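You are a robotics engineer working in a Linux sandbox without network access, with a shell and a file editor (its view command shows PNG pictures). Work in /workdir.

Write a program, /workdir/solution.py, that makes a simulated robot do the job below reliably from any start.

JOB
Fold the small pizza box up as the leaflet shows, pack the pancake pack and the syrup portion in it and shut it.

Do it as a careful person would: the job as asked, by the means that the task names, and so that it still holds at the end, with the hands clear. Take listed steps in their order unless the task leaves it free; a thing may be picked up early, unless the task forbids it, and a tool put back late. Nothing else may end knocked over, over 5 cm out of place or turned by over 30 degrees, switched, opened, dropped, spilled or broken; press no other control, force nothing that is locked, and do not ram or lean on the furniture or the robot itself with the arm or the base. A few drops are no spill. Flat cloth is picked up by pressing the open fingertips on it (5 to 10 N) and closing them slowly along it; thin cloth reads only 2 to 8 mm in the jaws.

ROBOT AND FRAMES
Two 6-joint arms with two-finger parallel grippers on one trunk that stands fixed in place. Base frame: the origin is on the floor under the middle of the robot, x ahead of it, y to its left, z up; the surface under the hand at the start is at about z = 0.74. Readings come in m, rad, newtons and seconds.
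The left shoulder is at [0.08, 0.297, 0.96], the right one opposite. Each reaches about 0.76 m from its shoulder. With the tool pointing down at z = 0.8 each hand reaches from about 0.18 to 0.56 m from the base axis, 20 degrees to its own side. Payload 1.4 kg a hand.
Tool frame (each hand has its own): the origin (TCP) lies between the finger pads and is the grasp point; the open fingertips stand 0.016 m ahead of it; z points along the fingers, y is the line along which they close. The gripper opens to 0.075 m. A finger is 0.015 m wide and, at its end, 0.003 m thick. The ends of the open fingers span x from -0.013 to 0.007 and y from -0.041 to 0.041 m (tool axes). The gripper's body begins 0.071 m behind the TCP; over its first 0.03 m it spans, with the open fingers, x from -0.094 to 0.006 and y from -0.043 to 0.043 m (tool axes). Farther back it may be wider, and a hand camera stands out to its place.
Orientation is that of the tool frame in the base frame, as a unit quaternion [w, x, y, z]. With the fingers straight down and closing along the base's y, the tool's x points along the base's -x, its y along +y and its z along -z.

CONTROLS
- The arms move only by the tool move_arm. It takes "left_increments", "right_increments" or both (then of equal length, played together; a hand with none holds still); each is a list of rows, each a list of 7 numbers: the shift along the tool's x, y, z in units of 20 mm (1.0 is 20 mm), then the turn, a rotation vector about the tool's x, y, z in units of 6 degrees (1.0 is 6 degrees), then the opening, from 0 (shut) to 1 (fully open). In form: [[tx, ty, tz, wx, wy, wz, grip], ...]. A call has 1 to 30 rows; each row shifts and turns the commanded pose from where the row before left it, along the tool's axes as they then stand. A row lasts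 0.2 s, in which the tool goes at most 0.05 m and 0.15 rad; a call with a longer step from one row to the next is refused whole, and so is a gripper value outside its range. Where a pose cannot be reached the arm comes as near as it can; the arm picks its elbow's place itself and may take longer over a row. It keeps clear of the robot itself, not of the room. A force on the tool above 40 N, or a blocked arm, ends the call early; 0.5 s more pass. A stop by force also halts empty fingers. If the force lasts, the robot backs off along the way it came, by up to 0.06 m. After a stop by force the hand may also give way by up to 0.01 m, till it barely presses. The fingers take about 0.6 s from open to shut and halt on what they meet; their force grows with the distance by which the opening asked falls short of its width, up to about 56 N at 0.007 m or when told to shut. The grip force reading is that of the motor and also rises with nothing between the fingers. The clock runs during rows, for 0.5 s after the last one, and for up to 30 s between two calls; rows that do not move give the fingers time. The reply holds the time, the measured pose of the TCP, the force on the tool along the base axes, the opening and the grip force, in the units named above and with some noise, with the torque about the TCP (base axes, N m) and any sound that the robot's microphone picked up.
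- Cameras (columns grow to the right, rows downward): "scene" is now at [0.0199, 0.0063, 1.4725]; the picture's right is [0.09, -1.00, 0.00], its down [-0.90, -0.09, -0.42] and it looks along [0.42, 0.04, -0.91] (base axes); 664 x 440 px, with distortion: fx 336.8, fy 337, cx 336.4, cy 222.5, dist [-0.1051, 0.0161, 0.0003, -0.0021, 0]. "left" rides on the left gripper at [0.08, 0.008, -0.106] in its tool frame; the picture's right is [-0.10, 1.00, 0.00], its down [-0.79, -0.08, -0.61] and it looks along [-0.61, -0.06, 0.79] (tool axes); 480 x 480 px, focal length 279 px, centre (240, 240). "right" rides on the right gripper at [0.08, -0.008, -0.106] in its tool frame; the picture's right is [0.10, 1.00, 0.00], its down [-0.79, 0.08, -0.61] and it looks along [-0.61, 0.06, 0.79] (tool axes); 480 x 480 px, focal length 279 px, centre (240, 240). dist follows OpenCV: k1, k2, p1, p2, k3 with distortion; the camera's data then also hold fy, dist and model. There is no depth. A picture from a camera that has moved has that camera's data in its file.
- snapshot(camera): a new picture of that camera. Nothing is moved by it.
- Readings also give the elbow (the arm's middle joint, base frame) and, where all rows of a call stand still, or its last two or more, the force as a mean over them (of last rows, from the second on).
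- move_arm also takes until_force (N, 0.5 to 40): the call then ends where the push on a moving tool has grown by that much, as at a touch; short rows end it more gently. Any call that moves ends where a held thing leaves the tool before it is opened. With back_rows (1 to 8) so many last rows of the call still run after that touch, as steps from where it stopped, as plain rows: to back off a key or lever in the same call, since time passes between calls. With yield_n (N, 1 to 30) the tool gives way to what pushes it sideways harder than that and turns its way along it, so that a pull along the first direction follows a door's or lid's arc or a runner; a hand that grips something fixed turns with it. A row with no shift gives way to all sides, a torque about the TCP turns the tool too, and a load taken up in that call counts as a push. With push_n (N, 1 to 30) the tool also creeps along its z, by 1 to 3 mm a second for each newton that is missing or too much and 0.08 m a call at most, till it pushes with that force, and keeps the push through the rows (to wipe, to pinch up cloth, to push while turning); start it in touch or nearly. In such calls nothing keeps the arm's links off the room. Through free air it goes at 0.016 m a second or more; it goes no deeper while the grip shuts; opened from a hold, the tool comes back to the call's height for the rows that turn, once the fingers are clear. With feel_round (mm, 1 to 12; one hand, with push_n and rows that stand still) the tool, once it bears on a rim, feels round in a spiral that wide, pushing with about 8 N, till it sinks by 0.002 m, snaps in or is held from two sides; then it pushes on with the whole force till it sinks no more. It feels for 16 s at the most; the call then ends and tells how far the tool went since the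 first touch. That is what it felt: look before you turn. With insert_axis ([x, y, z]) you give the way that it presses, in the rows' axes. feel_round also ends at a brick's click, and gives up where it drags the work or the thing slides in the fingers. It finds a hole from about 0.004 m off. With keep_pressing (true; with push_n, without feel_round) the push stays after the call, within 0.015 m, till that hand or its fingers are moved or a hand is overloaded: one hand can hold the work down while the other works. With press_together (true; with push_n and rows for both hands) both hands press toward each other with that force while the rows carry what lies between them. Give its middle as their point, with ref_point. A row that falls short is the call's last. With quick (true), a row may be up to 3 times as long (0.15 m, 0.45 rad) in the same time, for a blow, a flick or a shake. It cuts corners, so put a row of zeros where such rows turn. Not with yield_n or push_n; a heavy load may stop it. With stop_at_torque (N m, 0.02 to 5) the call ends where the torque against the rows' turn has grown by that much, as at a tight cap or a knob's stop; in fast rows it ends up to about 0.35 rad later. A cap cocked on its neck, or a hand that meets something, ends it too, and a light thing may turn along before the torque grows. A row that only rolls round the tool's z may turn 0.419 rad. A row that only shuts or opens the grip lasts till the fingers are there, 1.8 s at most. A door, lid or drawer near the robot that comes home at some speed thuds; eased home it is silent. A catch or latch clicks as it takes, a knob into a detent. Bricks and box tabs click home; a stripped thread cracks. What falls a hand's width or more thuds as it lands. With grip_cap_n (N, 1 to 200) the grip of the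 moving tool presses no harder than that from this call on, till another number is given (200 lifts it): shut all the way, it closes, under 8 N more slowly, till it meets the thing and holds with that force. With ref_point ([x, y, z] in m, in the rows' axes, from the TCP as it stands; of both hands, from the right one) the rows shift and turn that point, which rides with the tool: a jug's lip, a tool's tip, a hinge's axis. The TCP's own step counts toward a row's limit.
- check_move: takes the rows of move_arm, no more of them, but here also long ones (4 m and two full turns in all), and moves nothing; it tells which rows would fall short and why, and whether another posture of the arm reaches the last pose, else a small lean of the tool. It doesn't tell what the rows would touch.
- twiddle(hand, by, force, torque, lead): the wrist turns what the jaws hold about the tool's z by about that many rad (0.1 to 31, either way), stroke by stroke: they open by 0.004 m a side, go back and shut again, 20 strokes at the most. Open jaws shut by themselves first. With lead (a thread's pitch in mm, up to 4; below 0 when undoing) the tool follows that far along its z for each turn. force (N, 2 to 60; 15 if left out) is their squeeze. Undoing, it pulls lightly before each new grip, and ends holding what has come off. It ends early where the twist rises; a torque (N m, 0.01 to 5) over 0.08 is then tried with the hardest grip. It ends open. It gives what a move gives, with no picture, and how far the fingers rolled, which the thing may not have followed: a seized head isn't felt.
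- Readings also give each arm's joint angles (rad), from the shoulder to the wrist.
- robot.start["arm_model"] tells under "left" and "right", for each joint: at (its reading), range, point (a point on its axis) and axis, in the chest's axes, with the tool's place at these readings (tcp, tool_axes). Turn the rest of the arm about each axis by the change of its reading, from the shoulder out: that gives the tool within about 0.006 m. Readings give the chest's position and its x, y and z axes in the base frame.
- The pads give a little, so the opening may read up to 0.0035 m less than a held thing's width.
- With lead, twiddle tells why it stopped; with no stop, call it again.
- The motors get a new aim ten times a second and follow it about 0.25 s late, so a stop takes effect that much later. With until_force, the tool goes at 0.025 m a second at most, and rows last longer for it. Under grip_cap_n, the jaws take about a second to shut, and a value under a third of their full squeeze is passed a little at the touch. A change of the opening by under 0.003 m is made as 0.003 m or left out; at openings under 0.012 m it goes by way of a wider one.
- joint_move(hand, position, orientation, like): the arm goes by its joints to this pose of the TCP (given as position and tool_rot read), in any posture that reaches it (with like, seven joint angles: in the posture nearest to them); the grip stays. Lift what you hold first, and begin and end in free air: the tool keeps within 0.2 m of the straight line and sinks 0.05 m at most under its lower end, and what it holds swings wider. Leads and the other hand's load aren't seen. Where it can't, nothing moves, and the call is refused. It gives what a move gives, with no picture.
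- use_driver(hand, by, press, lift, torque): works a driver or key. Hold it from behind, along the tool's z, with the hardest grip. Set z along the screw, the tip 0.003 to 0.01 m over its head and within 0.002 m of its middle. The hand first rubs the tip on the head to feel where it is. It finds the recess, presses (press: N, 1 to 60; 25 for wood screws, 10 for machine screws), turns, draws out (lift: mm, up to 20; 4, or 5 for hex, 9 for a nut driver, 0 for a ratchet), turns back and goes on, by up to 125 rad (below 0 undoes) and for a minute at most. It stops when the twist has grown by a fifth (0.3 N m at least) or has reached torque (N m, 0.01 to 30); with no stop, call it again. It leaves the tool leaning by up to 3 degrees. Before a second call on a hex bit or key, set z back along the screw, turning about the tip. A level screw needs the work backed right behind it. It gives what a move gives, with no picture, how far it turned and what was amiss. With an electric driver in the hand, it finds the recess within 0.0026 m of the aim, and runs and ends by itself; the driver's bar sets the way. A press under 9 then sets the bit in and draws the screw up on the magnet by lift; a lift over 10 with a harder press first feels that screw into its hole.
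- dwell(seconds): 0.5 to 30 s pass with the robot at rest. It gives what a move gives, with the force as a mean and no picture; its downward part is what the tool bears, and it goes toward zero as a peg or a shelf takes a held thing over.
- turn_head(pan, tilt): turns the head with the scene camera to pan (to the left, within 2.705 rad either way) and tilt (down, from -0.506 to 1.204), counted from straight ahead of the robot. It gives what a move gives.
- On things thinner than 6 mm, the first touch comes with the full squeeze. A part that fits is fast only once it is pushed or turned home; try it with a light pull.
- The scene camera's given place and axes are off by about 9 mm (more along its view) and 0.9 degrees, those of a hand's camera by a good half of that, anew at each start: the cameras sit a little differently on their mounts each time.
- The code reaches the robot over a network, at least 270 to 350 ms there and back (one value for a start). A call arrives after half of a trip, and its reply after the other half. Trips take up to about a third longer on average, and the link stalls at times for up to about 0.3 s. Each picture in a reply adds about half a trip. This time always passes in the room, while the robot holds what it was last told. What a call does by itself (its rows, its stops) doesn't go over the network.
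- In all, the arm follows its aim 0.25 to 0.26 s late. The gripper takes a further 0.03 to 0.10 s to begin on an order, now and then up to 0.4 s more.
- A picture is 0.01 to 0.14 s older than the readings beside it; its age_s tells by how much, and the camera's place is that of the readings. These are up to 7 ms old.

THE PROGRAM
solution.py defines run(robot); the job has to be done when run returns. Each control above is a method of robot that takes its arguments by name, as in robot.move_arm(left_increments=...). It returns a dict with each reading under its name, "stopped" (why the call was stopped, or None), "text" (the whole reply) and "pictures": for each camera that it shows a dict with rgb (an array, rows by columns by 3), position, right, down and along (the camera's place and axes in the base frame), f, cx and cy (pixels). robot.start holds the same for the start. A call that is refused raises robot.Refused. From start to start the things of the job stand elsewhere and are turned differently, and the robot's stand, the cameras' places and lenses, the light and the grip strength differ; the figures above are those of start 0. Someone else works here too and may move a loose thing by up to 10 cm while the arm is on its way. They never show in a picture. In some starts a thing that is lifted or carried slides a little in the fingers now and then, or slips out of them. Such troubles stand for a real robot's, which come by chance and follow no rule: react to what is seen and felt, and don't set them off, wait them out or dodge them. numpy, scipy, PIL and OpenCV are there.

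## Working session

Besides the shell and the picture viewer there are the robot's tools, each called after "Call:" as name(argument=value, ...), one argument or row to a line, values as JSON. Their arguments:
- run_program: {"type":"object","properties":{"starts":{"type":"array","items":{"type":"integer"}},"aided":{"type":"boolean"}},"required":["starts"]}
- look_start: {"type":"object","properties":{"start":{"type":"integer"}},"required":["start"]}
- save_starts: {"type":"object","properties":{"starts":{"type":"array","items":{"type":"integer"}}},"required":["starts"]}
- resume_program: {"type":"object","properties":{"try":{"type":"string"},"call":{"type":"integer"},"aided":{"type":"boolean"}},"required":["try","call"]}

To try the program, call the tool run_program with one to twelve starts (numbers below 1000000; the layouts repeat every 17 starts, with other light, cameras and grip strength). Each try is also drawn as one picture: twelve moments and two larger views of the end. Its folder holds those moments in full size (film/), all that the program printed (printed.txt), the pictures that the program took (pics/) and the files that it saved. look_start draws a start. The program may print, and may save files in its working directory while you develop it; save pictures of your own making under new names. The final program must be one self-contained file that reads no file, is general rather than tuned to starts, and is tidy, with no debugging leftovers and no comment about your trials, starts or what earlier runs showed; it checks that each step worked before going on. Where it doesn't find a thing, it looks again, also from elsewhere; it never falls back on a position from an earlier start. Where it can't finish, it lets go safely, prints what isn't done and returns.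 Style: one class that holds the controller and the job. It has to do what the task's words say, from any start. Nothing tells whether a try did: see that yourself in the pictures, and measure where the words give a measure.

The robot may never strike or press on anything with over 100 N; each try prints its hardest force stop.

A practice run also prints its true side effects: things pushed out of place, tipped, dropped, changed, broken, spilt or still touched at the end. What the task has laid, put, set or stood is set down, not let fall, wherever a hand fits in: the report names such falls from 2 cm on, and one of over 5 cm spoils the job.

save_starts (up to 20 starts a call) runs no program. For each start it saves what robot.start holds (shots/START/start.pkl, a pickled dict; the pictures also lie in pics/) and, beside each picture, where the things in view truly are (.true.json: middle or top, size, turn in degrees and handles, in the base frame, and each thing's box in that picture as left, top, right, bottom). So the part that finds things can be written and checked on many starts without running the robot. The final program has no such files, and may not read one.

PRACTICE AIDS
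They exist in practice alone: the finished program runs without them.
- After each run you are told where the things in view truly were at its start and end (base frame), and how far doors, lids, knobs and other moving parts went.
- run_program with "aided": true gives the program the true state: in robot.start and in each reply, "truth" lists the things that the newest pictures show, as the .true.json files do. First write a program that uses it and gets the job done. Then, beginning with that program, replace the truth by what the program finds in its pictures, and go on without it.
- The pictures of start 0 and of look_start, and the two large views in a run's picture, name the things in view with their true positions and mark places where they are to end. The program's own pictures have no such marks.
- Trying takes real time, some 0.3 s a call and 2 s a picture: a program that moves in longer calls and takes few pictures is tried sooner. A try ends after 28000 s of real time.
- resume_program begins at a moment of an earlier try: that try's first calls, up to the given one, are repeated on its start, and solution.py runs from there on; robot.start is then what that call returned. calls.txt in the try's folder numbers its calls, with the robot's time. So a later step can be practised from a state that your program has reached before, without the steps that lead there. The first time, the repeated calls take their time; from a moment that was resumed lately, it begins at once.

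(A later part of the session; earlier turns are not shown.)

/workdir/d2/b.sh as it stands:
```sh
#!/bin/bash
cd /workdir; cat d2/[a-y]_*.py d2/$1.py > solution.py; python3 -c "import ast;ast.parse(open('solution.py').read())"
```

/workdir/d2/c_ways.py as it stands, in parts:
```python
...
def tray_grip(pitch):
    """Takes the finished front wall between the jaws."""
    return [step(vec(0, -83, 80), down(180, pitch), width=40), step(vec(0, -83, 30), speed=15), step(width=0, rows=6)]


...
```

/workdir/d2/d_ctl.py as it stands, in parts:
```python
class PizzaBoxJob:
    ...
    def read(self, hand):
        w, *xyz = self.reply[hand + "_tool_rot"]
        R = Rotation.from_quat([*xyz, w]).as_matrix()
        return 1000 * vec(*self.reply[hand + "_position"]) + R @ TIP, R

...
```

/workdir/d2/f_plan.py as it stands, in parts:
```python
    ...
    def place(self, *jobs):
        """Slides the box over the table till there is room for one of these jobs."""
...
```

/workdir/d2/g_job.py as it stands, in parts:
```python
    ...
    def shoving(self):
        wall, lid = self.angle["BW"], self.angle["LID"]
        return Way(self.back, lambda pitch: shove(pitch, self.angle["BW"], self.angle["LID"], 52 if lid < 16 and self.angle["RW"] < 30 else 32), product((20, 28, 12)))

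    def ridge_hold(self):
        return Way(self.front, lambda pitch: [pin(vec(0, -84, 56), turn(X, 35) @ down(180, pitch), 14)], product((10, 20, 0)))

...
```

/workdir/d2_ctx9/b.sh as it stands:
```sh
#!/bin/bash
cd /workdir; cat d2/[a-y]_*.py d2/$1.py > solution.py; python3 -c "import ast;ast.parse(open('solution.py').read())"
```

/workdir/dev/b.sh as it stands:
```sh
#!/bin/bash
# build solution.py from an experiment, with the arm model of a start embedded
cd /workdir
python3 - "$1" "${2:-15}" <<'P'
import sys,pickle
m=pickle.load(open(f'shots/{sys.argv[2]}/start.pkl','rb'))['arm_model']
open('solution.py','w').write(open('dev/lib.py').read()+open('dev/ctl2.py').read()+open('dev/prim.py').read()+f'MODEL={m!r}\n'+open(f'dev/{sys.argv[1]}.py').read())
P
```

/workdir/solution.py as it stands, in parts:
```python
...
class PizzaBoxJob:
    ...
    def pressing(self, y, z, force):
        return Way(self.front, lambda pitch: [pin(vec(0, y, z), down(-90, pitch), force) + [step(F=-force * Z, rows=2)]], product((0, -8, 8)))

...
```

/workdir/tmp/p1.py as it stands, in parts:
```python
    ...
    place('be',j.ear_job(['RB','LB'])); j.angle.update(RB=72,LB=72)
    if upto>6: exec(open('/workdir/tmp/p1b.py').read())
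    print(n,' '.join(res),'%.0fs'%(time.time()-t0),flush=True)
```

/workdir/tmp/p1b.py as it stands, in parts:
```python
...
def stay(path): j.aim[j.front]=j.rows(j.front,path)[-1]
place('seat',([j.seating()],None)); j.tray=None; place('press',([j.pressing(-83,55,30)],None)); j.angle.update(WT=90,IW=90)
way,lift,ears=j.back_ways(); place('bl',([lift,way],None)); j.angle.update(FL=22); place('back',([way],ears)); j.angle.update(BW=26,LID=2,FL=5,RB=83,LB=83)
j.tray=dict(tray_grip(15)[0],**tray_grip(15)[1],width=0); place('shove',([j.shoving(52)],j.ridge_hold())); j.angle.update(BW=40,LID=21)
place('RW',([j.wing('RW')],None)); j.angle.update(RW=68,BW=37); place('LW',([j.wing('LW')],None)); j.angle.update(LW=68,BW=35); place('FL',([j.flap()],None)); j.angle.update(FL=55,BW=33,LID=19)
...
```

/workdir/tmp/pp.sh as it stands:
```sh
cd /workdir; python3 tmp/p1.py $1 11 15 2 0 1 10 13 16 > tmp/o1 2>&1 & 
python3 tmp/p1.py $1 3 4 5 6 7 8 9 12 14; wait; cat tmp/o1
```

```bash
cd /workdir; python3 - <<'E'
p='tmp/p1b.py'; s=open(p).read()
s=s.replace("; place('press',([j.pressing(-83,55,30)],None))","").replace("j.tray=dict(tray_grip(15)[0],**tray_grip(15)[1],width=0); place('shove',([j.shoving(52)],j.ridge_hold())); j.angle.update(BW=40,LID=21)","place('shove',([j.shoving()],j.ridge_hold())); j.angle.update(BW=40,LID=21); j.tray=dict(tray_grip(15)[0],**tray_grip(15)[1],width=0)")
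open(p,'w').write(s)
E
d2/b.sh e1; sed -i 's/ 9 12 14;/ 9;/' tmp/pp.sh; time OMP_NUM_THREADS=1 bash tmp/pp.sh 30 2>&1 | sed -E 's/^([0-9]+) .* (roll)/\1 \2/' | cut -c1-260
```

```text
3 roll(457,90,147):41 seat(417,-34,147):5 bl(437,140,171):21 back:21 shove:46 RW:30 LW:57 FL(437,140,187):30 pack(437,115,163):24 pan[54, -939] syr[-113, 24] close:42 25s
4 roll(414,23,158):20 seat(374,-51,166):32 bl(394,-51,174):36 back:36 shove:36 RW(394,-51,158):22 LW:34 FL(394,-76,166):41 pack(434,-26,150):27 pan[27, -614] syr[-523, 48] close:33 28s
5 roll(407,24,159):40 seat(367,-50,167):32 bl(387,-50,175):37 back:38 shove:38 RW(387,-50,159):21 LW:25 FL(387,-75,167):31 pack(387,0,151):34 pan[34, -595] syr[-445, 21] close:39 28s
6 roll(434,88,149):45 seat(394,13,157):2[rea2,] bl(454,113,173):25 back:25 shove:42 RW(454,113,165):42 LW:73 FL(454,113,189):34 pack(434,113,165):38 pan[64, -928] syr[-89, 38] close:42 26s
7 roll(451,118,142):45 seat(391,-81,190):5 bl:21 back:22 shove(391,-31,190):36 RW(371,-56,198):30 LW(351,-31,166):22 FL(351,-31,174):39 pack(391,18,158):34 pan[58, -661] syr[-94, 46] close:34 34s
8 roll(421,-26,157):31 seat(381,-51,165):32 bl(401,-26,173):35 back:35 shove:35 RW(401,-26,165):23 LW:27 FL(401,-26,173):36 pack(421,-1,157):30 pan[30, -293] syr[-485, 32] close:32 26s
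9 roll(451,28,145):35 seat(431,-46,145):7 bl(431,103,169):26 back:40 shove:40 RW:39 LW:64 FL(431,103,185):32 pack(431,103,161):23 pan[69, -549] syr[-195, 23] close:42 22s
11 roll(419,55,157):45 seat(399,-44,157):19 bl(399,30,173):36 back:36 shove:30 RW(399,30,165):22 LW:39 FL(399,5,173):35 pack(399,55,165):42 pan[52, -723] syr[-335, 76] close:42 22s
15 roll(432,0,151):43 seat(352,0,167):19 bl(372,0,191):36 back:37 shove:21 RW(372,0,167):20 LW:39 FL(372,0,175):32 pack(372,24,159):28 pan[62, -445] syr[-327, 40] close:28 35s
2 roll:32 seat(379,8,160):9 bl(379,133,176):30 back:30 shove:33 RW:28 LW:52 FL(399,108,184):32 pack(399,108,168):27 pan[43, -650] syr[-123, 27] close:30 24s
0 roll(419,19,157):44 seat(379,-80,189):26 bl:22 back:21 shove(379,-80,181):40 RW(379,-105,189):26 LW(379,-80,157):21 FL(379,-80,165):43 pack(379,-5,149):37 pan[43, -424] syr[-118, 20] close:37 34s
1 roll(352,9,164):4[joi3,20,] seat:14 bl(352,34,180):28 back:29 shove:34 RW(352,34,172):22 LW:30 FL(352,34,180):36 pack(372,59,164):27 pan[66, -321] syr[-311, 39] close:27 14s
10 roll(435,143,146):37 seat(395,-6,154):8 bl(395,218,186):30 back:30 shove:42 RW(375,218,170):33 LW:27 FL(375,218,194):36 pack(375,143,162):30 pan[52, -678] syr[-24, 27] close:30 34s
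13 roll(403,103,157):38 seat(363,3,165):14 bl(383,78,173):20 back:21 shove:21 RW:22 LW:36 FL(383,53,181):34 pack(383,53,165):35 pan[67, -576] syr[-216, 44] close:35 17s
16 roll(448,12,151):37 seat(408,-87,167):20 bl:19 back(408,-37,175):39 shove:37 RW(428,-37,159):22 LW:43 FL(428,-37,167):38 pack(428,12,159):33 pan[30, -704] syr[-438, 28] close:36 25s
real	3m26.845s
user	6m19.766s
sys	0m10.348s
```

```bash
cd /workdir; wc -l d2/*.py; cat d2/b.sh; cat d2/e1.py; ls runs | tail -15
```

```text
   138 d2/a_geom.py
    75 d2/b_path.py
    13 d2/blk.py
    48 d2/c_card.py
   290 d2/c_vision.py
   245 d2/c_ways.py
   190 d2/d_ctl.py
     3 d2/e1.py
    15 d2/e2.py
     5 d2/e3.py
   194 d2/e_see.py
   149 d2/f_plan.py
   406 d2/g_job.py
    13 d2/lg.py
    11 d2/m.py
    18 d2/ovl.py
    90 d2/y_dev.py
    22 d2/zoff.py
  1925 total
#!/bin/bash
cd /workdir; cat d2/[a-y]_*.py d2/$1.py > solution.py; python3 -c "import ast;ast.parse(open('solution.py').read())"
def experiment(j):
    j.prepare()
    for s in j.steps(): j.attempt(*s)
104_start15
105_start15
106_start15
107_start1
107_start11
107_start16
107_start2
107_start3
107_start9
108_start11
108_start15
108_start2
108_start3
109_start2
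110_start2
```

```bash
cd /workdir; cat d2/g_job.py
```

```text
    # ---- The steps of the leaflet

    def holding(self, hand, y, press, away=15):
        """A hold on the card's middle line, the hand leaning toward its own end of the box."""
        lean, headings = (away, (160, 190, 130)) if hand == self.front else (-away, (215, 190, 240))
        return Way(hand, lambda *R: [pin(vec(0, y, 3), turn(X, lean) @ down(*R), press)], [(h, p) for p in (18, 8, 26) for h in headings])

    def ready(self, work, hold=None):
        """Makes room for some work, and sets the other hand's hold or parks that hand."""
        self.place((work, hold))
        self.park(work[0].hand if hold else self.other(work[0].hand))
        if hold:
            self.move(hold.hand, self.approach(hold, self.room_for(work)[1])[0], tag="hold")

    def take(self, hand, path, cap=200):
        """Ends a path with card between the jaws."""
        self.move(hand, path, cap, "take")
        if self.width(hand) < 0.8:
            raise Mishap("the card is not in the jaws")

    def slope(self, names):
        return max(0, sum(self.angle[name] for name in names))

    def prising(self, hand, names, out, length, spots):
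        return Way(hand, lambda crease, R0: prise(crease, out, length, R0, min(20, self.slope(names))), spots)

    def prise_up(self, way, names, enough):
        """Bends a panel that lies flat till it stays high enough for a finger to get under its edge."""
        for k in range(4):
            if self.slope(names) > enough:
                return
            plant, roll, leave = self.approach(way._replace(options=way.options[2 * k:] + way.options[:2 * k]))
            self.move(way.hand, plant + roll, 16, "roll")
            self.move(way.hand, leave)
            self.see(**{names[0]: self.angle[names[0]] + 12})
        raise Mishap("an edge won't rise")

    def either(self, job):
        """Makes ready for a job of one manoeuvre with whichever hand has more room for it, and gives that manoeuvre."""
        jobs = [job(hand) for hand in (self.back, self.front)]
        self.place(*jobs)
        work, _ = max(jobs, key=lambda job: min(20, self.room_for(*job)[0]))
        self.park(self.other(work[0].hand))
        return work[0]

    def side_job(self, name, hand, stage):
        out = X if name == "RS" else -X

        def fold(crease, R0):
            take, radius = clamp(crease, out, 51, R0, np.clip(self.angle[name], 16, 66), 20)
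            return take, swing(crease, out, radius, R0, 70, 138, 80), [step(width=36, rows=3), step(by=60 * Z)]

        end = 1 if hand == self.back else -1
        spots = [(81.5 * out + y * end * Y, down(-90 * end, lean)) for y in (0, 35, -35, 62, -62) for lean in (20, 28, 12)]
        return [self.prising(hand, [name], out, 51, spots) if stage == "lift" else Way(hand, fold, spots)], None

    def fold_side(self):
        room = lambda name: max(self.room_for(*self.side_job(name, hand, "fold"))[0] for hand in HANDS)
        name = max((name for name in ("RS", "LS") if self.angle[name] < 60), key=lambda name: (self.angle[name] > 15, min(12, room(name))))
        if self.angle[name] < 16:
            self.prise_up(self.either(lambda hand: self.side_job(name, hand, "lift")), [name], 16)
        way = self.either(lambda hand: self.side_job(name, hand, "fold"))
        take, fold, leave = self.approach(way)
        self.take(way.hand, take)
        self.move(way.hand, fold[:len(fold) // 2 + 2], tag="fold")
        self.move(way.hand, fold[len(fold) // 2 + 2:] + leave)
        self.see(**{name: 76})

    def ear(self, name, tops=(135, 125, 105, 85), start=None):
        side, end = 1 if name[0] == "R" else -1, 1 if name[1] == "B" else -1

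        def make(top, lean, flip):
            up, inward = hinge(side * X, min(84, self.angle[name[0] + "S"] + 3))
            foot = vec(81.5 * side, 83.2 * end, 1.5) + 24 * up
            return twist(foot, up, end * Y, inward, 38, 25, flip, lean, self.angle[name] if start is None else start, top, 60)

        return Way(self.back if end > 0 else self.front, make, product(tops, (0, 15, -15), (1, -1)))

    def ear_job(self, names):
        hold = self.holding(self.front, -170, 12) if names[0][1] == "B" else self.holding(self.back, 170, 12)
        return [self.ear(name, *more) for name in names for more in (([85], 0), ([130], 42))], hold

    def fold_ears(self, names):
        _, hold = job = self.ear_job(names)
        self.ready(*job)
        for name in names + names:
            if self.angle[name] < 64:
                way = self.ear(name) if self.angle[name] < 30 else self.ear(name, (135, 125))
                take, fold, leave = self.approach(way)
                self.take(way.hand, take)
                self.move(way.hand, fold, tag="twist")
                self.move(way.hand, leave)
                self.see(**{name: 60})
        self.move(hold.hand, UNPIN)

    def front_ways(self):
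        def make(crease, R0):
            take, reach = clamp(crease, -Y, 52, R0, np.clip(self.slope(("IW", "WT")), 17, 55), 30)
            rise = [step(on_front(wall, bend, reach - 3.4), turn(-X, wall + bend - 90) @ R0, M=-100 * X, F=hinge(-Y, wall)[1], rows=1)
                    for wall, bend in between((0, 60), (92, 25))] + [step(M=-100 * X, F=2 * Y, rows=3)]
            return take, rise, [step(on_front(60, 30, reach - 3.4), R0, rows=6), step(width=50, rows=3), step(by=45 * Z)]

        spots = [(vec(0, -141, 0), down(180, pitch)) for pitch in (15, 22, 8)]
        return Way(self.front, make, spots), self.prising(self.front, ("IW", "WT"), -Y, 52, spots), self.holding(self.back, 72, 18, 25)

    def raise_front(self):
        way, lift, hold = self.front_ways()
        if self.slope(("IW", "WT")) < 16:
            self.ready([lift, way])
            self.prise_up(lift, ("IW", "WT"), 16)
        self.ready([way], hold)
        take, rise, leave = self.approach(way)
        self.take(way.hand, take)
        self.move(way.hand, rise, tag="rise")
        self.move(way.hand, leave)
        self.move(hold.hand, UNPIN)
        self.see(FW=44, IW=20)

    def rolling(self):
        def steady(lean):
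            return [side_grip("LS", self.angle["LS"], 50, lean)[0] + [on_side("LS", 90, 50, lean, F=-3 * Z, rows=3), step(F=-9 * Z, rows=2)]]

        return [Way(self.front, lambda: roll_over(self.angle["FW"], self.slope(("IW", "WT"))), [()])], Way(self.back, steady, product((25, 18, 32)))

    def seating(self, y=-83):
        return Way(self.back, lambda heading, x: [pin(vec(x, y, 55), down(heading, 8, 27), 8), [step(F=-22 * Z)]], product((245, 232, 220), (-55, -40)))

    def seat_tabs(self):
        """The back hand presses on the pinched wall's top while the jaws drag the tabs over their slots, and ease to let them sink."""
        clicks, y = self.clicks, -83
        for _ in range(4):
            touch, press = self.approach(self.seating(y))
            self.move(self.back, touch, tag="seat")
            if self.tip(self.back)[2] > 45:
                self.move(self.back, press + [step(F=-26 * Z)], tag="seat")
                for cap in (14, 25, 40):
                    if self.clicks == clicks:
                        self.move(self.front, [step(width=15, rows=3), step(width=0, rows=6)], cap, tag="nip")
                    if self.clicks == clicks:
                        self.move(self.front, [step(width=15, rows=4)], cap, tag="ease")
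                y += 3
            else:
                y -= 4
            self.move(self.back, UNPIN)
            if self.clicks > clicks:
                return True
            self.move(self.front, [step(width=0, rows=5)], TRAY_GRIP)
        return False

    def lock_front(self):
        if self.angle["FW"] < 32:
            self.raise_front()
        if self.angle["FW"] < 32:
            raise Mishap("the front wall stays down")
        (way,), hold = job = self.rolling()
        self.ready(*job)
        self.angle.update(LS=90, LF=85)
        push, over, pinch = self.approach(way)
        self.move(way.hand, push, tag="push")
        self.move(way.hand, over[:7], tag="over")
        self.move(way.hand, over[7:], tag="over")
        self.take(way.hand, pinch)
        self.move(hold.hand, [step(rows=2), step(width=30, rows=3), step(by=60 * Z)])
        self.tray = pinch[0]
        self.angle.update(LOCKED, WT=68, IW=112)
        self.see()
        self.place(([self.seating()], None))
        clicked = self.seat_tabs()
        self.free_tray()
        self.angle.update(LOCKED if clicked else FRONT_SHAPES[2])
        self.see(FW=self.angle["FW"])
        self.locked = self.angle["FW"] > 80
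        if self.locked:
            self.angle.update(LOCKED)

    def grip_tray(self):
        """The front hand holds the tray from now on."""
        if not self.tray:
            path, = self.approach(Way(self.front, lambda pitch: [tray_grip(pitch)], product((15, 25, 5))))
            self.take(self.front, path, TRAY_GRIP)
            self.tray = dict(path[0], **path[1], width=0)

    def free_tray(self):
        if self.tray:
            self.tray = None
            self.move(self.front, [step(width=40, rows=3), step(by=60 * Z)])

    def back_ways(self):
        def make(crease, R0):
            take, reach = clamp(crease, Y, 42.3, R0, np.clip(self.angle["FL"], 19, 55), 32)
            return take, *lift_lid(R0, reach + 8)

        spots = [(vec(0, 300.7, 0), down(180, pitch)) for pitch in (20, 28, 12)]
        return Way(self.back, make, spots), self.prising(self.back, ["FL"], Y, 42.3, spots), Way(self.front, tuck, product((32, 26, 38)))

    def lift_back(self):
        """One hand lifts the lid by its flap while the other keeps the back ears in and the tray down."""
        way, lift, ears = self.back_ways()
        if self.angle["FL"] < 18:
            self.ready([lift, way])
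            self.prise_up(lift, ["FL"], 18)
        self.place(([way], ears))
        self.park(self.front)
        take, rise, _ = self.approach(way)
        self.take(way.hand, take)
        self.angle.update(FL=54)
        self.move(ears.hand, self.approach(ears, self.rows(way.hand, rise))[0], tag="tuck")
        reach = np.linalg.norm((self.tip(way.hand) - vec(0, 300.7, 1.5))[1:])
        rise, leave = lift_lid(turn(X, 32) @ take[0]["R"], np.clip(reach, 15, 40))
        self.move(way.hand, rise[:len(rise) * 2 // 3], tag="first")
        self.move(way.hand, rise[len(rise) * 2 // 3:], tag="first")
        self.move(way.hand, leave)
        self.move(ears.hand, UNTUCK)
        self.angle.update(RB=82, LB=82)
        self.see(BW=26, LID=5, FL=10)

    def shoving(self):
        wall, lid = self.angle["BW"], self.angle["LID"]
        return Way(self.back, lambda pitch: shove(pitch, self.angle["BW"], self.angle["LID"], 52 if lid < 16 and self.angle["RW"] < 30 else 32), product((20, 28, 12)))

    def ridge_hold(self):
        return Way(self.front, lambda pitch: [pin(vec(0, -84, 56), turn(X, 35) @ down(180, pitch), 14)], product((10, 20, 0)))

    def raise_back(self):
        """Pushes from behind till the back wall stands and the lid leans over the tray."""
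        if self.slope(("BW", "LID")) < 16 and self.angle["RW"] < 30:
            self.lift_back()
        if self.slope(("BW", "LID")) < 12:
            raise Mishap("the lid stays down")
        way, hold = self.shoving(), self.ridge_hold()
        self.place(([way], hold))
        self.free_tray()
        self.move(hold.hand, self.approach(hold, self.room_for([way])[1])[0], tag="hold")
        push, bend, ease = self.approach(way)
        self.move(self.back, push, tag="shove")
        self.move(self.back, bend, tag="bend")
        self.move(self.back, ease)
        self.move(hold.hand, UNPIN)
        self.see(BW=40, LID=20)

    def wing(self, name):
        def make(end, lean, flip):
            out, (p, up, inward) = X if name == "RW" else -X, on_lid(self.angle["BW"], self.angle["LID"], 118)
            return twist(p + 77.2 * out, up, out, inward, 26, 30, flip, lean, self.angle[name], end, 130)

        return Way(self.back, make, product((138, 128), (30, 22) if name == "RW" else (20, 10, 30, 0), (1, -1)))

    def flap(self):
        return Way(self.back, lambda end, pitch: bend_flap(self.angle["BW"], self.angle["LID"], self.angle["FL"], pitch, end), product((115, 105), (35, 45, 25)))

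    def fold_flap(self, name, way, rest):
        self.grip_tray()
        self.place(([way], None))
        take, fold, leave = self.approach(way)
        self.take(way.hand, take)
        self.move(way.hand, fold, tag="fold")
        self.move(way.hand, leave)
        self.see(**{name: rest})

    def fetching(self, name, hand):
        size, (goal, facings) = SIZES[name], BERTHS[name]

        def make(pitch, swing, facing):
            origin, axes = self.things[name]
            along = axes[:, 0] @ self.box[1]
            return fetch((origin - self.box[0]) @ self.box[1] + 6 * Z, np.degrees(np.arctan2(along[1], along[0])) + swing, goal + 9 * Z, facing, pitch, size[1])

        return Way(hand, make, product((0, 10, -10, 20, -20), range(0, 360, 180 if size[0] > size[1] else 45), facings))

    def putting(self, name):
        way = self.fetching(name, "left" if self.things[name][0][1] > 0 else "right")
        return Way(way.hand, lambda *option: way.make(*option)[2:], [option for option in way.options if option[1] == 0], 0)

    def pack(self, name):
        self.place(([self.putting(other) for other in self.things] + list(self.closing_ways()), None))
        self.free_tray()
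        self.wanted = name
        way = max((self.fetching(name, hand) for hand in HANDS), key=lambda way: self.choose(way)[0] + 5 * (way.hand == self.putting(name).hand))
        self.park(self.other(way.hand))
        take, lift, put, leave = self.approach(way)
        self.move(way.hand, take, SOFT_GRIP, "take")
        self.carry(name, way.hand, lift)
        self.travel(way.hand, put[0], cap=SOFT_GRIP)
        self.carry(name, way.hand, put)
        self.move(way.hand, leave, SOFT_GRIP, "leave")
        del self.things[name]
        self.packed[name] = BERTHS[name][0], turn(Z, BERTHS[name][1][0])
        views = self.see()
        self.note("inbox", [(round(sc, 2), I((p - self.box[0]) @ self.box[1])) for sc, (p, R) in (self.spot(name, view, self.box, 110, True) for view in views)])

    def carry(self, name, hand, path):
        if abs(self.width(hand) - SIZES[name][1]) > 12:
            raise Mishap(f"the {name} is not in the jaws")
        self.move(hand, path, SOFT_GRIP, "carry")

    def closing_ways(self):
        return (Way(self.back, lambda lean: far_cradle(self.angle["BW"], self.angle["LID"], lean), product((5, 15, -5)), 1),
                Way(self.front, near_cradle, product((50, 40, 60)), 0),
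                Way(self.front, lambda pitch: shut(max(50, self.angle["LID"]), pitch), product((15, 25, 5)), 0),
                Way(self.back, backstop, product((36, 30)), 0))

    def together(self, back, front, tag):
        self.move(self.back, back, tag=tag, **{self.front: front})

    def lower_lid(self):
        if self.slope(("BW", "LID")) < 24 or self.angle["BW"] < self.angle["LID"] - 12:
            self.raise_back()
        far, near, *_ = work = self.closing_ways()
        hold = self.ridge_hold()
        self.place((list(work), hold))
        self.free_tray()
        self.park(self.back)
        self.move(hold.hand, self.approach(hold, self.room_for([far])[1])[0], tag="hold")
        rise, *mine = self.approach(far)
        self.move(self.back, rise, tag="rise")
        self.angle.update(BW=90, LID=33, RB=90, LB=90)
        self.move(self.front, [step(F=-6 * Z), step(rows=2), step(by=vec(0, -25, 25), speed=10)])
        reach, *others = self.approach(near)
        if self.angle["BW"] < 70:
            raise Mishap("the back wall won't stand")
        self.move(self.front, reach, tag="near")
        for back, front in zip(mine, others):
            self.together(back, front, "wings")
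        self.see(BW=87, LID=60, RW=86, LW=86)

    def check_wings(self):
        if not self.wings_in():
            raise Mishap("a wing is outside")

    def wings_in(self):
        return self.angle["BW"] > 76 and self.angle["LID"] > 44 and min(self.angle["RW"], self.angle["LW"]) > 77

    def shut_lid(self):
        *_, way, stop = self.closing_ways()
        reach, *mine = self.approach(stop)
        self.check_wings()
        self.move(self.back, reach, tag="stop")
        reach, *others = self.approach(way)
        self.check_wings()
        self.move(self.front, reach, tag="lip")
        for back, front in zip(mine, others):
            self.together(back, front, "shut")
        self.see(LID=85, FL=90)

    def close(self):
        """Steers the wings and the flap in, and presses on the lid's edge till the fingertips meet the front wall beside it."""
        if not self.wings_in():
            self.lower_lid()
        self.check_wings()
        if self.angle["LID"] < 79:
            self.shut_lid()
        if self.angle["LID"] < 79:
            raise Mishap("the flap is outside")
        self.park(self.back)
        way = Way(self.front, lambda pitch: [pin(vec(0, -78, 56), down(-90, pitch), 22)], product((0, -8, 8)))
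        self.move(self.front, self.approach(way)[0], tag="press")
        self.move(self.front, UNPIN)
        self.park(self.front)
        self.see(LID=89)

    # ---- The whole job

    def let_go(self):
        self.tray = None
        for hand in HANDS:
            self.play({hand: sample(self.aim[hand], [step(rows=2), step(width=max(40, self.width(hand) + 8), rows=3), step(by=50 * Z, speed=15)], ROOM)})
        self.park(*HANDS)

    def attempt(self, what, done, act, *arguments):
        """Does a step till it is seen to be done."""
        self.note("==", what, self.ncall)
        for _ in range(4):
            if done():
                return
            try:
                act(*arguments)
            except Mishap as mishap:
                print(f"{what}: {mishap}")
                self.note("MISHAP", mishap)
                self.let_go()
                self.see()
        if not done():
            raise Unfinished(what)

    def prepare(self):
        self.park(*HANDS)
        views = [self.survey()]
        for name in SIZES:
            self.things[name] = self.spot(name, views[0], (vec(420, 0, TABLE), np.eye(3)), 700)[1]
        self.calibrate(views + self.tour("left") + self.tour("right"))
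        self.see()

    def steps(self):
        past = lambda limit, *names: lambda: min(self.angle[name] for name in names) > limit
        return [("folding the first side up", lambda: past(60, "RS")() or past(60, "LS")(), self.fold_side),
                ("folding the second side up", past(60, "RS", "LS"), self.fold_side),
                ("folding the front ears in", past(62, "RF", "LF"), self.fold_ears, ["RF", "LF"]),
                ("folding the back ears in", past(62, "RB", "LB"), self.fold_ears, ["RB", "LB"]),
                ("locking the front wall", lambda: self.locked, self.lock_front),
                ("raising the back wall", lambda: self.slope(("BW", "LID")) > 42 and self.angle["BW"] > 22, self.raise_back),
                ("folding the first wing", past(55, "RW"), lambda: self.fold_flap("RW", self.wing("RW"), 72)),
                ("folding the second wing", past(55, "LW"), lambda: self.fold_flap("LW", self.wing("LW"), 72)),
                ("folding the flap", past(45, "FL"), lambda: self.fold_flap("FL", self.flap(), 60)),
                *[("packing the " + name, lambda name=name: name not in self.things, self.pack, name) for name in SIZES],
                ("shutting the lid", lambda: self.wings_in() and self.angle["LID"] > 86, self.close)]
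```

```bash
cd /workdir; d2/b.sh e1; cat d2/e_see.py; cat d2/y_dev.py
```

```text
    # ---- Seeing

    def camera(self, name, given, flaws, skew):
        """The true pose of a camera from the given one."""
        p, R = given
        if name in HANDS:
            c, C = self.mount[name]
            p, R = true_pose(name, flaws[name], p - R @ C.T @ c, R @ C.T)
            p, R = p + R @ c, R @ C
        return p + R @ skew[name][:3], R @ expm(skew[name][3:])

    def look(self, name):
        picture = self.robot.snapshot(camera=name)["pictures"][name]
        view = dict(picture, name=name, given=given_pose(picture))
        view["p"], view["R"] = self.camera(name, view["given"], self.flaws, self.skew)
        solids = []
        for hand in HANDS:
            (p, R), width = self.pose(hand), self.width(hand)
            solids += [p + (FINGER + width / 2 * Y) * (1, side, 1) @ R.T for side in (1, -1)] + [p + PALM @ R.T]
            if hand != name:
                solids += [c + (r + 3) * BALL for c, r in zip(hull(hand, p, R, width), HULL[:, 4])]
        return develop(view, paint(view, solids))

    def survey(self):
        """Finds the flat blank with the arms out of the way. If its lid lies to the left, the job is done in mirror image."""
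        flat, middle = slabs(ROOM, self.angle), (vec(420, 0, TABLE), np.eye(3))
        for pan, tilt in ((0.05, 1.12), (0.05, 0.95), (0.4, 1.1), (-0.3, 1.1)):
            self.reply = self.robot.turn_head(pan=pan, tilt=tilt)
            view = self.look("scene")
            pose = match(view, view["brown"], flat, middle, 600, np.arange(0, 360, 4))[1]
            (origin, axes), _, share, _ = align([dict(view)], pose, self.angle, dict(box=(30, 8), scene=(7, 0.7)), (6, 4, 3, 2, 2))
            if share > 0.6:
                mirrored = axes[0, 0] > 0
                self.box = origin, axes * vec(-1 if mirrored else 1, 1, 1)
                self.front, self.back = HANDS[::-1] if mirrored else HANDS
                self.edge, self.leaflet = find_edge(view), find_leaflet(view)
                return view
        raise Unfinished("the blank is not to be seen")

    def vantage(self, hand, target, swing, pitch, roll, distance):
        """The waypoint in the room from which a hand's camera has the target above its fingers."""
        ray = target - FOOT[hand]
        R = down(np.degrees(np.arctan2(ray[1], ray[0])) + swing, pitch, roll)
        return step(target - R @ (self.mount[hand][0] + distance * unit(vec(-0.35, 0, 1))), R, width=OPEN)

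    def visit(self, hand, targets, way):
        """Brings a hand's camera to one of the targets from a given side, if there is room for that."""
        for distance, target in itertools.product((230, 280, 330), targets):
            goal = self.vantage(hand, target, *way, distance)
            rows = self.rows(hand, [goal], ROOM)
            if self.margin({hand: rows}) > 25 and self.clearance(hand, rows)[0] > 50:
                self.travel(hand, goal, ROOM)
                return True
        return False

    def tour(self, hand):
        """Pictures of the blank from many sides."""
        targets = sorted((self.box[0] + self.box[1] @ vec(x, y, 0) for x in (0, 60, -60) for y in (-70, 20, 110, 200)),
                         key=lambda p: np.linalg.norm(p - FOOT[hand] * (0, 0.5, 1) - 400 * X))
        ways = ((0, 10, 0), (60, 10, 0), (35, 28, -25), (0, 10, -35), (-60, 10, 0), (-35, 28, 25), (0, 10, 35), (0, -15, 0), (0, 35, 0))
        views = [self.look(hand) for way in ways if self.visit(hand, targets, way)]
        self.park(hand)
        return views

    def calibrate(self, views):
        """Finds the arms' flaws and the cameras' skew that explain where the views show the blank and the fingertips."""
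        doubt = np.r_[6, 6, 9, [0.011] * 3, [3.3, 3.3, 6, 0.006, 0.006, 0.005] * 2,
                      np.tile(np.r_[8, 3, 1.3, np.radians([0.5, 0.15, 0.3, 1.9, 1.7, 2.8]), 1, 1.1, 1.1], 2), 30, 30, 0.1]
        tips = {hand: (FINGERTIP + self.width(hand) / 2 * Y) * np.array([(1, 1, 1), (1, -1, 1)]) for hand in HANDS}
        mine = {name: [view for view in views if view["name"] == name] for name in ("scene", *HANDS)}

        def unpack(x):
            x = x * doubt
            flaws = {hand: USUAL_FLAWS[hand] + d for hand, d in zip(HANDS, x[18:42].reshape(2, 12))}
            return flaws, dict(zip(mine, x[:18].reshape(3, 6))), vec(*x[42:44], 0), expm(x[44] * Z)

        def predicted(name, given, flaws, skew, shift, spin):
            p, R = self.camera(name, given, flaws, skew)
            return self.box[0] + (p - self.box[0] - shift) @ spin, spin.T @ R

        def tip_pixels(hand, skew):
            c, C = self.mount[hand]
            return project(dict(mine[hand][0], p=c + C @ skew[:3], R=C @ expm(skew[3:])), tips[hand])

        def sighted(view, first):
            if first and view["name"] in HANDS:
                swivel(view, self.box)
                align([view], self.box, self.angle, {view["name"]: (25, 8)}, (20, 14, 10))
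            *_, share, information = align([view], self.box, self.angle, {view["name"]: (25, 8)}, (7, 5, 3, 2, 2))
            spread = np.linalg.inv(information[-7:, -7:] + np.diag(vec(*[100] * 3, 1, 1, 1, 0.4) ** -2))[:6, :6] / 3
            weight = np.linalg.cholesky(np.linalg.inv(spread + np.diag(vec(*[0.4] * 3, *[0.0012] * 3) ** 2))).T
            return *view["given"], view["p"], view["R"], weight * (share > 0.6)

        def misfits(x):
            model = unpack(x)
            errors = [(tip_pixels(hand, model[1][hand]) - seen[hand]).ravel() / 0.5 for hand in HANDS]
            for name, (c, C, p, R, weight) in sightings.items():
                c, C = predicted(name, (c, C), *model)
                error = apply(weight, np.c_[c - p, logm(C @ R.swapaxes(1, 2))])
                errors.append((error / (1 + (error ** 2).sum(1, keepdims=True) / 25) ** 0.25).ravel())
            return np.concatenate(errors + [x])

        x = np.zeros(len(doubt))
        light = {hand: np.percentile([view["light"] for view in mine[hand]], 80, axis=0) for hand in HANDS}
        seen = {hand: [fingertip(light[hand], guess) for guess in tip_pixels(hand, np.zeros(6))] for hand in HANDS}
        for first in (True, False):
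            for view in views:
                view["p"], view["R"] = predicted(view["name"], view["given"], *unpack(x))
            sightings = {name: columns([sighted(view, first) for view in mine[name]], 0, range(5)) for name in mine}
            fit = least_squares(misfits, x, max_nfev=12)
            x = fit.x
        self.debug = fit.fun
        self.flaws, self.skew, shift, spin = unpack(x)
        self.box = self.box[0] + shift, spin @ self.box[1]
        for hand in HANDS:
            self.aim[hand] = (*true_pose(hand, self.flaws[hand], *self.command[hand]), *self.aim[hand][2:])

    def clutter(self, view, but=None):
        """The pixels of the leaflet and of the things to pack."""
        origin, axes, size = self.leaflet
        things = self.things | {name: (self.box[0] + self.box[1] @ p, self.box[1] @ R) for name, (p, R) in self.packed.items()}
        solids = [origin + CUBE * (size + 8) @ axes.T] + [p + SKINS[name] @ R.T for name, (p, R) in things.items() if name != but]
        return cv2.dilate(paint(view, solids), np.ones((5, 5))) > 0

    def spot(self, name, view, pose, reach, in_box=False):
        """The score and the pose of a thing to pack in a view. It is warmer than the table, and both redder and paler than the card."""
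        card, tint = paint(view, slabs(self.box, self.angle)), view["tint"]
        odd = np.where(cv2.dilate(card, np.ones((5, 5))), 0, (tint - 0.05) / 0.025)
        inside = (cv2.erode(card, np.ones((5, 5))) > 0) & np.isfinite(tint)
        if in_box and inside.any():
            odd[inside] = 8 * np.abs(tint[inside] / np.median(tint[inside]) - 1.05) - 3
        odd = np.float32(np.where(self.clutter(view, name), 0, np.nan_to_num(np.clip(odd, -1, 1))))
        for reach, turns in ((reach, np.arange(0, 180, 9)), (25, np.arange(-12, 13, 3))):
            score, pose = match(view, odd, [SKINS[name]], pose, reach, turns if SIZES[name][0] > SIZES[name][1] else [0])
        return score, pose

    def bent(self):
        """The creases that have been worked and are free to move."""
        fixed = LOCKED if self.locked or self.tray else ["WT"]
        return [name for name, angle in self.angle.items() if angle > 2.5 and name not in fixed]

    def fit(self, views, expected, loose, start=None):
        """Fits the box to the views, searching through all angles of the loose creases. Returns how well it fits, the box and its angles."""
        spread = {name: 3 if name in self.bent() else 0.1 for name in CREASES} | dict.fromkeys(loose, 6) | {"WT": 0.5}
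        spread.update(box=(25, 6), scene=(0.7, 0.07), left=(1.5, 0.4), right=(1.5, 0.4))
        box, angle, _, _ = align([dict(views[0])], start or self.box, expected, spread, (12, 8, 5, 3))
        for _ in range(2):
            for crease in loose:
                tried = [a for a in angle[crease] + np.arange(-120, 120, 3) if LEAST.get(crease, -3) <= a <= MOST.get(crease, 95)] or [expected[crease]]
                angle[crease] = max(tried, key=lambda a: evidence(views, box, angle | {crease: a}, crease) - min(abs(a - expected[crease]) / 4, 7))
            copies = [dict(view) for view in views]
            box, angle, share, _ = align(copies, box, angle, spread | {"box": (4, 1.5)}, (5, 3, 2, 2))
            if share > 0.93:
                break
        return share - 2 * np.mean([misfit(view, box, angle) for view in copies]), box, angle

    def perceive(self, views, loose):
        """Fits the box where it is expected. Failing that, seeks it all round, in the other shapes that it may have taken."""
        for view in views:
            view["clutter"] = self.clutter(view)
        best = self.fit(views, self.angle, loose)
        if best[0] < 0.85:
            shapes = LID_SHAPES if self.slope(("BW", "LID")) > 10 else FRONT_SHAPES if "FW" in self.bent() else []
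            starts = []
            for shape in [{}] + shapes:
                angle = self.angle | shape
                found = match(views[0], np.where(views[0]["clutter"], 0, views[0]["brown"]), slabs(ROOM, angle), self.box, 170, np.arange(-42, 43, 6))[1]
                for box in (self.box, found):
                    box, fitted, share, _ = align([dict(views[0])], box, angle, dict.fromkeys(shape, 8) | dict(box=(25, 6), scene=(0.7, 0.07)), (10, 6, 4, 3))
                    starts.append((share - 2 * misfit(views[0], box, fitted), fitted, box))
            for _, angle, box in sorted(starts, key=lambda start: -start[0])[:3]:
                quality, *fit = self.fit(views, angle, [name for name in CREASES if name in loose + self.bent()], box)
                best = max(best, (quality - 0.04, *fit), key=lambda fit: fit[0])
                if best[0] > 0.85:
                    break
        quality, self.box, self.angle = best
        return quality

    def faces_box(self, hand):
        (p, R), (c, C) = self.pose(hand), self.mount[hand]
        local = (np.concatenate(slabs(self.box, self.angle)) - p - R @ c) @ R @ C
        return (np.abs(local[:, :2]).max(1) < 0.8 * local[:, 2]).mean() > 0.15

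    def see(self, **guess):
        """Looks at the box and the things. The creases named have just been worked, and may stand near the angles given."""
        self.angle.update(guess)
        views = [self.look(name) for name in ("scene", *filter(self.faces_box, HANDS))]
        self.share = self.perceive(views, [name for name in guess if name != "WT"])
        for name, pose in self.things.items():
            score, pose = max((self.spot(name, view, pose, 130) for view in views), key=lambda found: found[0])
            if score > 0.58:
                self.things[name] = pose
        return views

import pickle,time
np.set_printoptions(precision=0,suppress=True,linewidth=200)
SHORT={'right side':'RS','left side':'LS','right front ear':'RF','left front ear':'LF','right back ear':'RB','left back ear':'LB','front wall':'FW','wall top':'WT','inner wall':'IW','back wall':'BW','lid':'LID','right lid wing':'RW','left lid wing':'LW','lid flap':'FL'}
def out(*a): open('out.txt','a').write(' '.join(map(str,a)).replace('. ',' ').replace('.]',']').replace('np.float64','').replace('np.int64','')+'\n')
def I(v): return '['+' '.join(str(int(round(x))) for x in v)+']'
QUIET=True
CAMS=('scene','left','right')
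class Dev(PizzaBoxJob):
    def __init__(s,robot):
        s.logs=[]; s.T={k:0 for k in SHORT.values()}; s.tr={}; s.ncall=0; s.fresh=set(); s.front,s.back=HANDS
        class Rb:
            start=robot.start if len(robot.start.get('pictures',()))==3 else pickle.load(open('/workdir/shots/15/start.pkl','rb')); Refused=robot.Refused
            def __getattr__(_,k):
                def f(**a):
                    r=getattr(robot,k)(**a); s.ncall+=1; s.absorb(r); s.last=r; return r
                return f
        s.absorb(robot.start)
        PizzaBoxJob.__init__(s,Rb())
    def absorb(s,r):
        s.fresh=set()
        for t in r.get('truth') or []:
            n=t['name'].replace('small pizza box ',''); s.tr[n]=t; s.fresh.add(SHORT.get(n,n))
            if n in SHORT: s.T[SHORT[n]]=t['now']
    def trueangles(s):
        sw={'RS':'LS','RF':'LF','RB':'LB','RW':'LW'}; sw.update({v:k for k,v in sw.items()})
        return dict(s.T) if s.front=='left' else {sw.get(k,k):v for k,v in s.T.items()}
    def truebox(s):
        t=s.tr['small pizza box']; return vec(t['centre'][0]*1000,t['centre'][1]*1000,TABLE),turn(Z,t['yaw'])*(1 if s.front=='left' else vec(-1,1,1))
    def memo(s): return pickle.loads(pickle.dumps({k:v for k,v in vars(s).items() if k not in('robot','logs','reply','last') and not callable(v)}))
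    def look(s,name):
        v=PizzaBoxJob.look(s,name)
        s.logs.append(dict(cam=name,n=s.ncall,pic=s.last['pictures'][name],r={k:x for k,x in s.reply.items() if k not in('pictures','truth','arm_model','text')},memo=s.memo()))
        return v
    def calibrate(s,views):
        PizzaBoxJob.calibrate(s,views)
        if not s.tr: return
        c,C=s.truebox(); Q=s.box[1]@C.T; s.gauge=(s.box[0]-Q@c,Q); out('gauge',I(s.box[0]-c),'chi2 %.1f'%(s.debug**2).mean(),len(views))
    def mapped(s,p,R): return s.gauge[0]+s.gauge[1]@p,s.gauge[1]@R
    def truething(s,n): t=s.tr[n]; return s.mapped(vec(t['centre'][0]*1000,t['centre'][1]*1000,TABLE),turn(Z,t['yaw']))
    def see(s,**guess):
        s.angle.update(guess); s.guess=guess; k=len(s.logs); was=s.box[0]
        views=PizzaBoxJob.see(s,**guess)
        fr=set().union(*[l['memo']['fresh'] for l in s.logs[k:]]); s.logs.append(dict(n=s.ncall,memo=s.memo(),r=s.logs[-1]['r'],seen=1)); bad=''
        if s.tr:
            if s.front!='left': fr={ {'R':'L','L':'R'}[k[0]]+k[1] if k in('RS','LS','RF','LF','RB','LB','RW','LW') else k for k in fr}
            box=s.mapped(*s.truebox()); A=s.trueangles(); d=(s.box[0]-box[0])@box[1]; Q=box[1].T@s.box[1]; dy=np.degrees(np.arctan2(Q[1,0],Q[0,0]))
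            e={k:s.angle[k]-A[k] for k in A if k in fr}
            if 'IW' in e: e['IW']+=s.angle['WT']-A['WT']
            e.pop('WT',0); bad=' '.join('%s%+d'%kv for kv in e.items() if abs(kv[1])>5)
            if 'small pizza box' in fr and (np.abs(d).max()>3 or abs(dy)>1.2): bad+=' d%s y%.1f'%(I(d[:2]),dy)
            for n in s.things:
                d=np.linalg.norm(s.things[n][0]-s.truething(n)[0])
                if n in fr and d>12: bad+=' %s%d'%(n[:3],d)
        if np.linalg.norm(was-s.box[0])>12: bad+=' MOVED%d'%np.linalg.norm(was-s.box[0])
        if guess or bad or s.share<.8: out('   see[%d]'%s.ncall,s.state() if s.tr else ' '.join('%s%.0f'%(k,v) for k,v in s.angle.items() if abs(v)>3),'sh%.2f'%s.share,'ERR '+bad if bad else '')
        return views
    def state(s):
        t=s.tr.get('small pizza box')
        if not t: return ''
        return 'box%s y%.0f%s '%(I(s.truebox()[0][:2]),t['yaw'],' t%s z%s'%(t['tilt'],t['centre'][2]) if t['tilt'] else '')+' '.join('%s%.0f'%(k,v) for k,v in s.trueangles().items() if abs(v)>1.9)
    def note(s,*a): out('  #',*a)
    def audit(s,rows):
        m=s.margins(rows); bad={('%s %s'%(k[0][0],k[1]) if k!='arms' else k):int(v) for k,v in m.items() if v<5}
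        if bad: out('  tight',bad)
    def show(s,rows,tag,halted):
        r=s.reply; s.logs.append(dict(tag=tag,n=s.ncall,memo=s.memo(),r={k:v for k,v in r.items() if k not in('pictures','truth','text')}))
        if tag in('','travel') and not halted and 'heard' not in r: return
        o='%s[%d]'%(tag,s.ncall); c,B=s.box
        for h in rows:
            p,R=s.pose(h); o+=' %s%s e%s F%s'%(h[0],I((p-c)@B),I((p-s.aim[h][0])@B),I(-vec(*r[h+'_ft_force'])@B))
            if s.width(h)>.5: o+=' w%.0f/%.0f'%(s.width(h),r[h+'_finger_force'])
            e=np.degrees(logm(R@s.aim[h][1].T))@B
            if abs(e).max()>2.5: o+=' r'+I(e)
        ex=[(k[:25],str(r[k])[:70]) for k in r if k not in s.robot.start and not any(w in k for w in('allow','mean','so far','truth','stopped'))]
        out(o,'|',s.state(),ex or '',(r['stopped'] or '')[:70])
    def resume(s,run,n):
        import glob
        l=[l for l in pickle.load(open(glob.glob('/workdir/runs/%s*/log.pkl'%run)[0],'rb')) if l['n']<=n][-1]
        vars(s).update(l['memo']); s.clicks=getattr(s,'clicks',0); s.wanted=getattr(s,'wanted',None); s.ncall=n; s.reply=l['r']
    def save(s): pickle.dump(s.logs,open('log.pkl','wb'))
def run(robot):
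    j=Dev(robot); t=time.time()
    try: experiment(j)
    except Unfinished as e: out('UNFINISHED',e)
    except Exception: import traceback; out(''.join(traceback.format_exc().splitlines(True)[-9:]))
    finally: out('END robot %.0f s, real %.0f s, cpu %.0f s, calls %d'%(j.reply['time_s'],time.time()-t,time.process_time(),j.ncall)); j.save()
    if QUIET:
        try: j.show=j.audit=j.note=lambda *a:0; j.let_go(); robot.turn_head(pan=2.5,tilt=-.4)
        except Exception: pass
```

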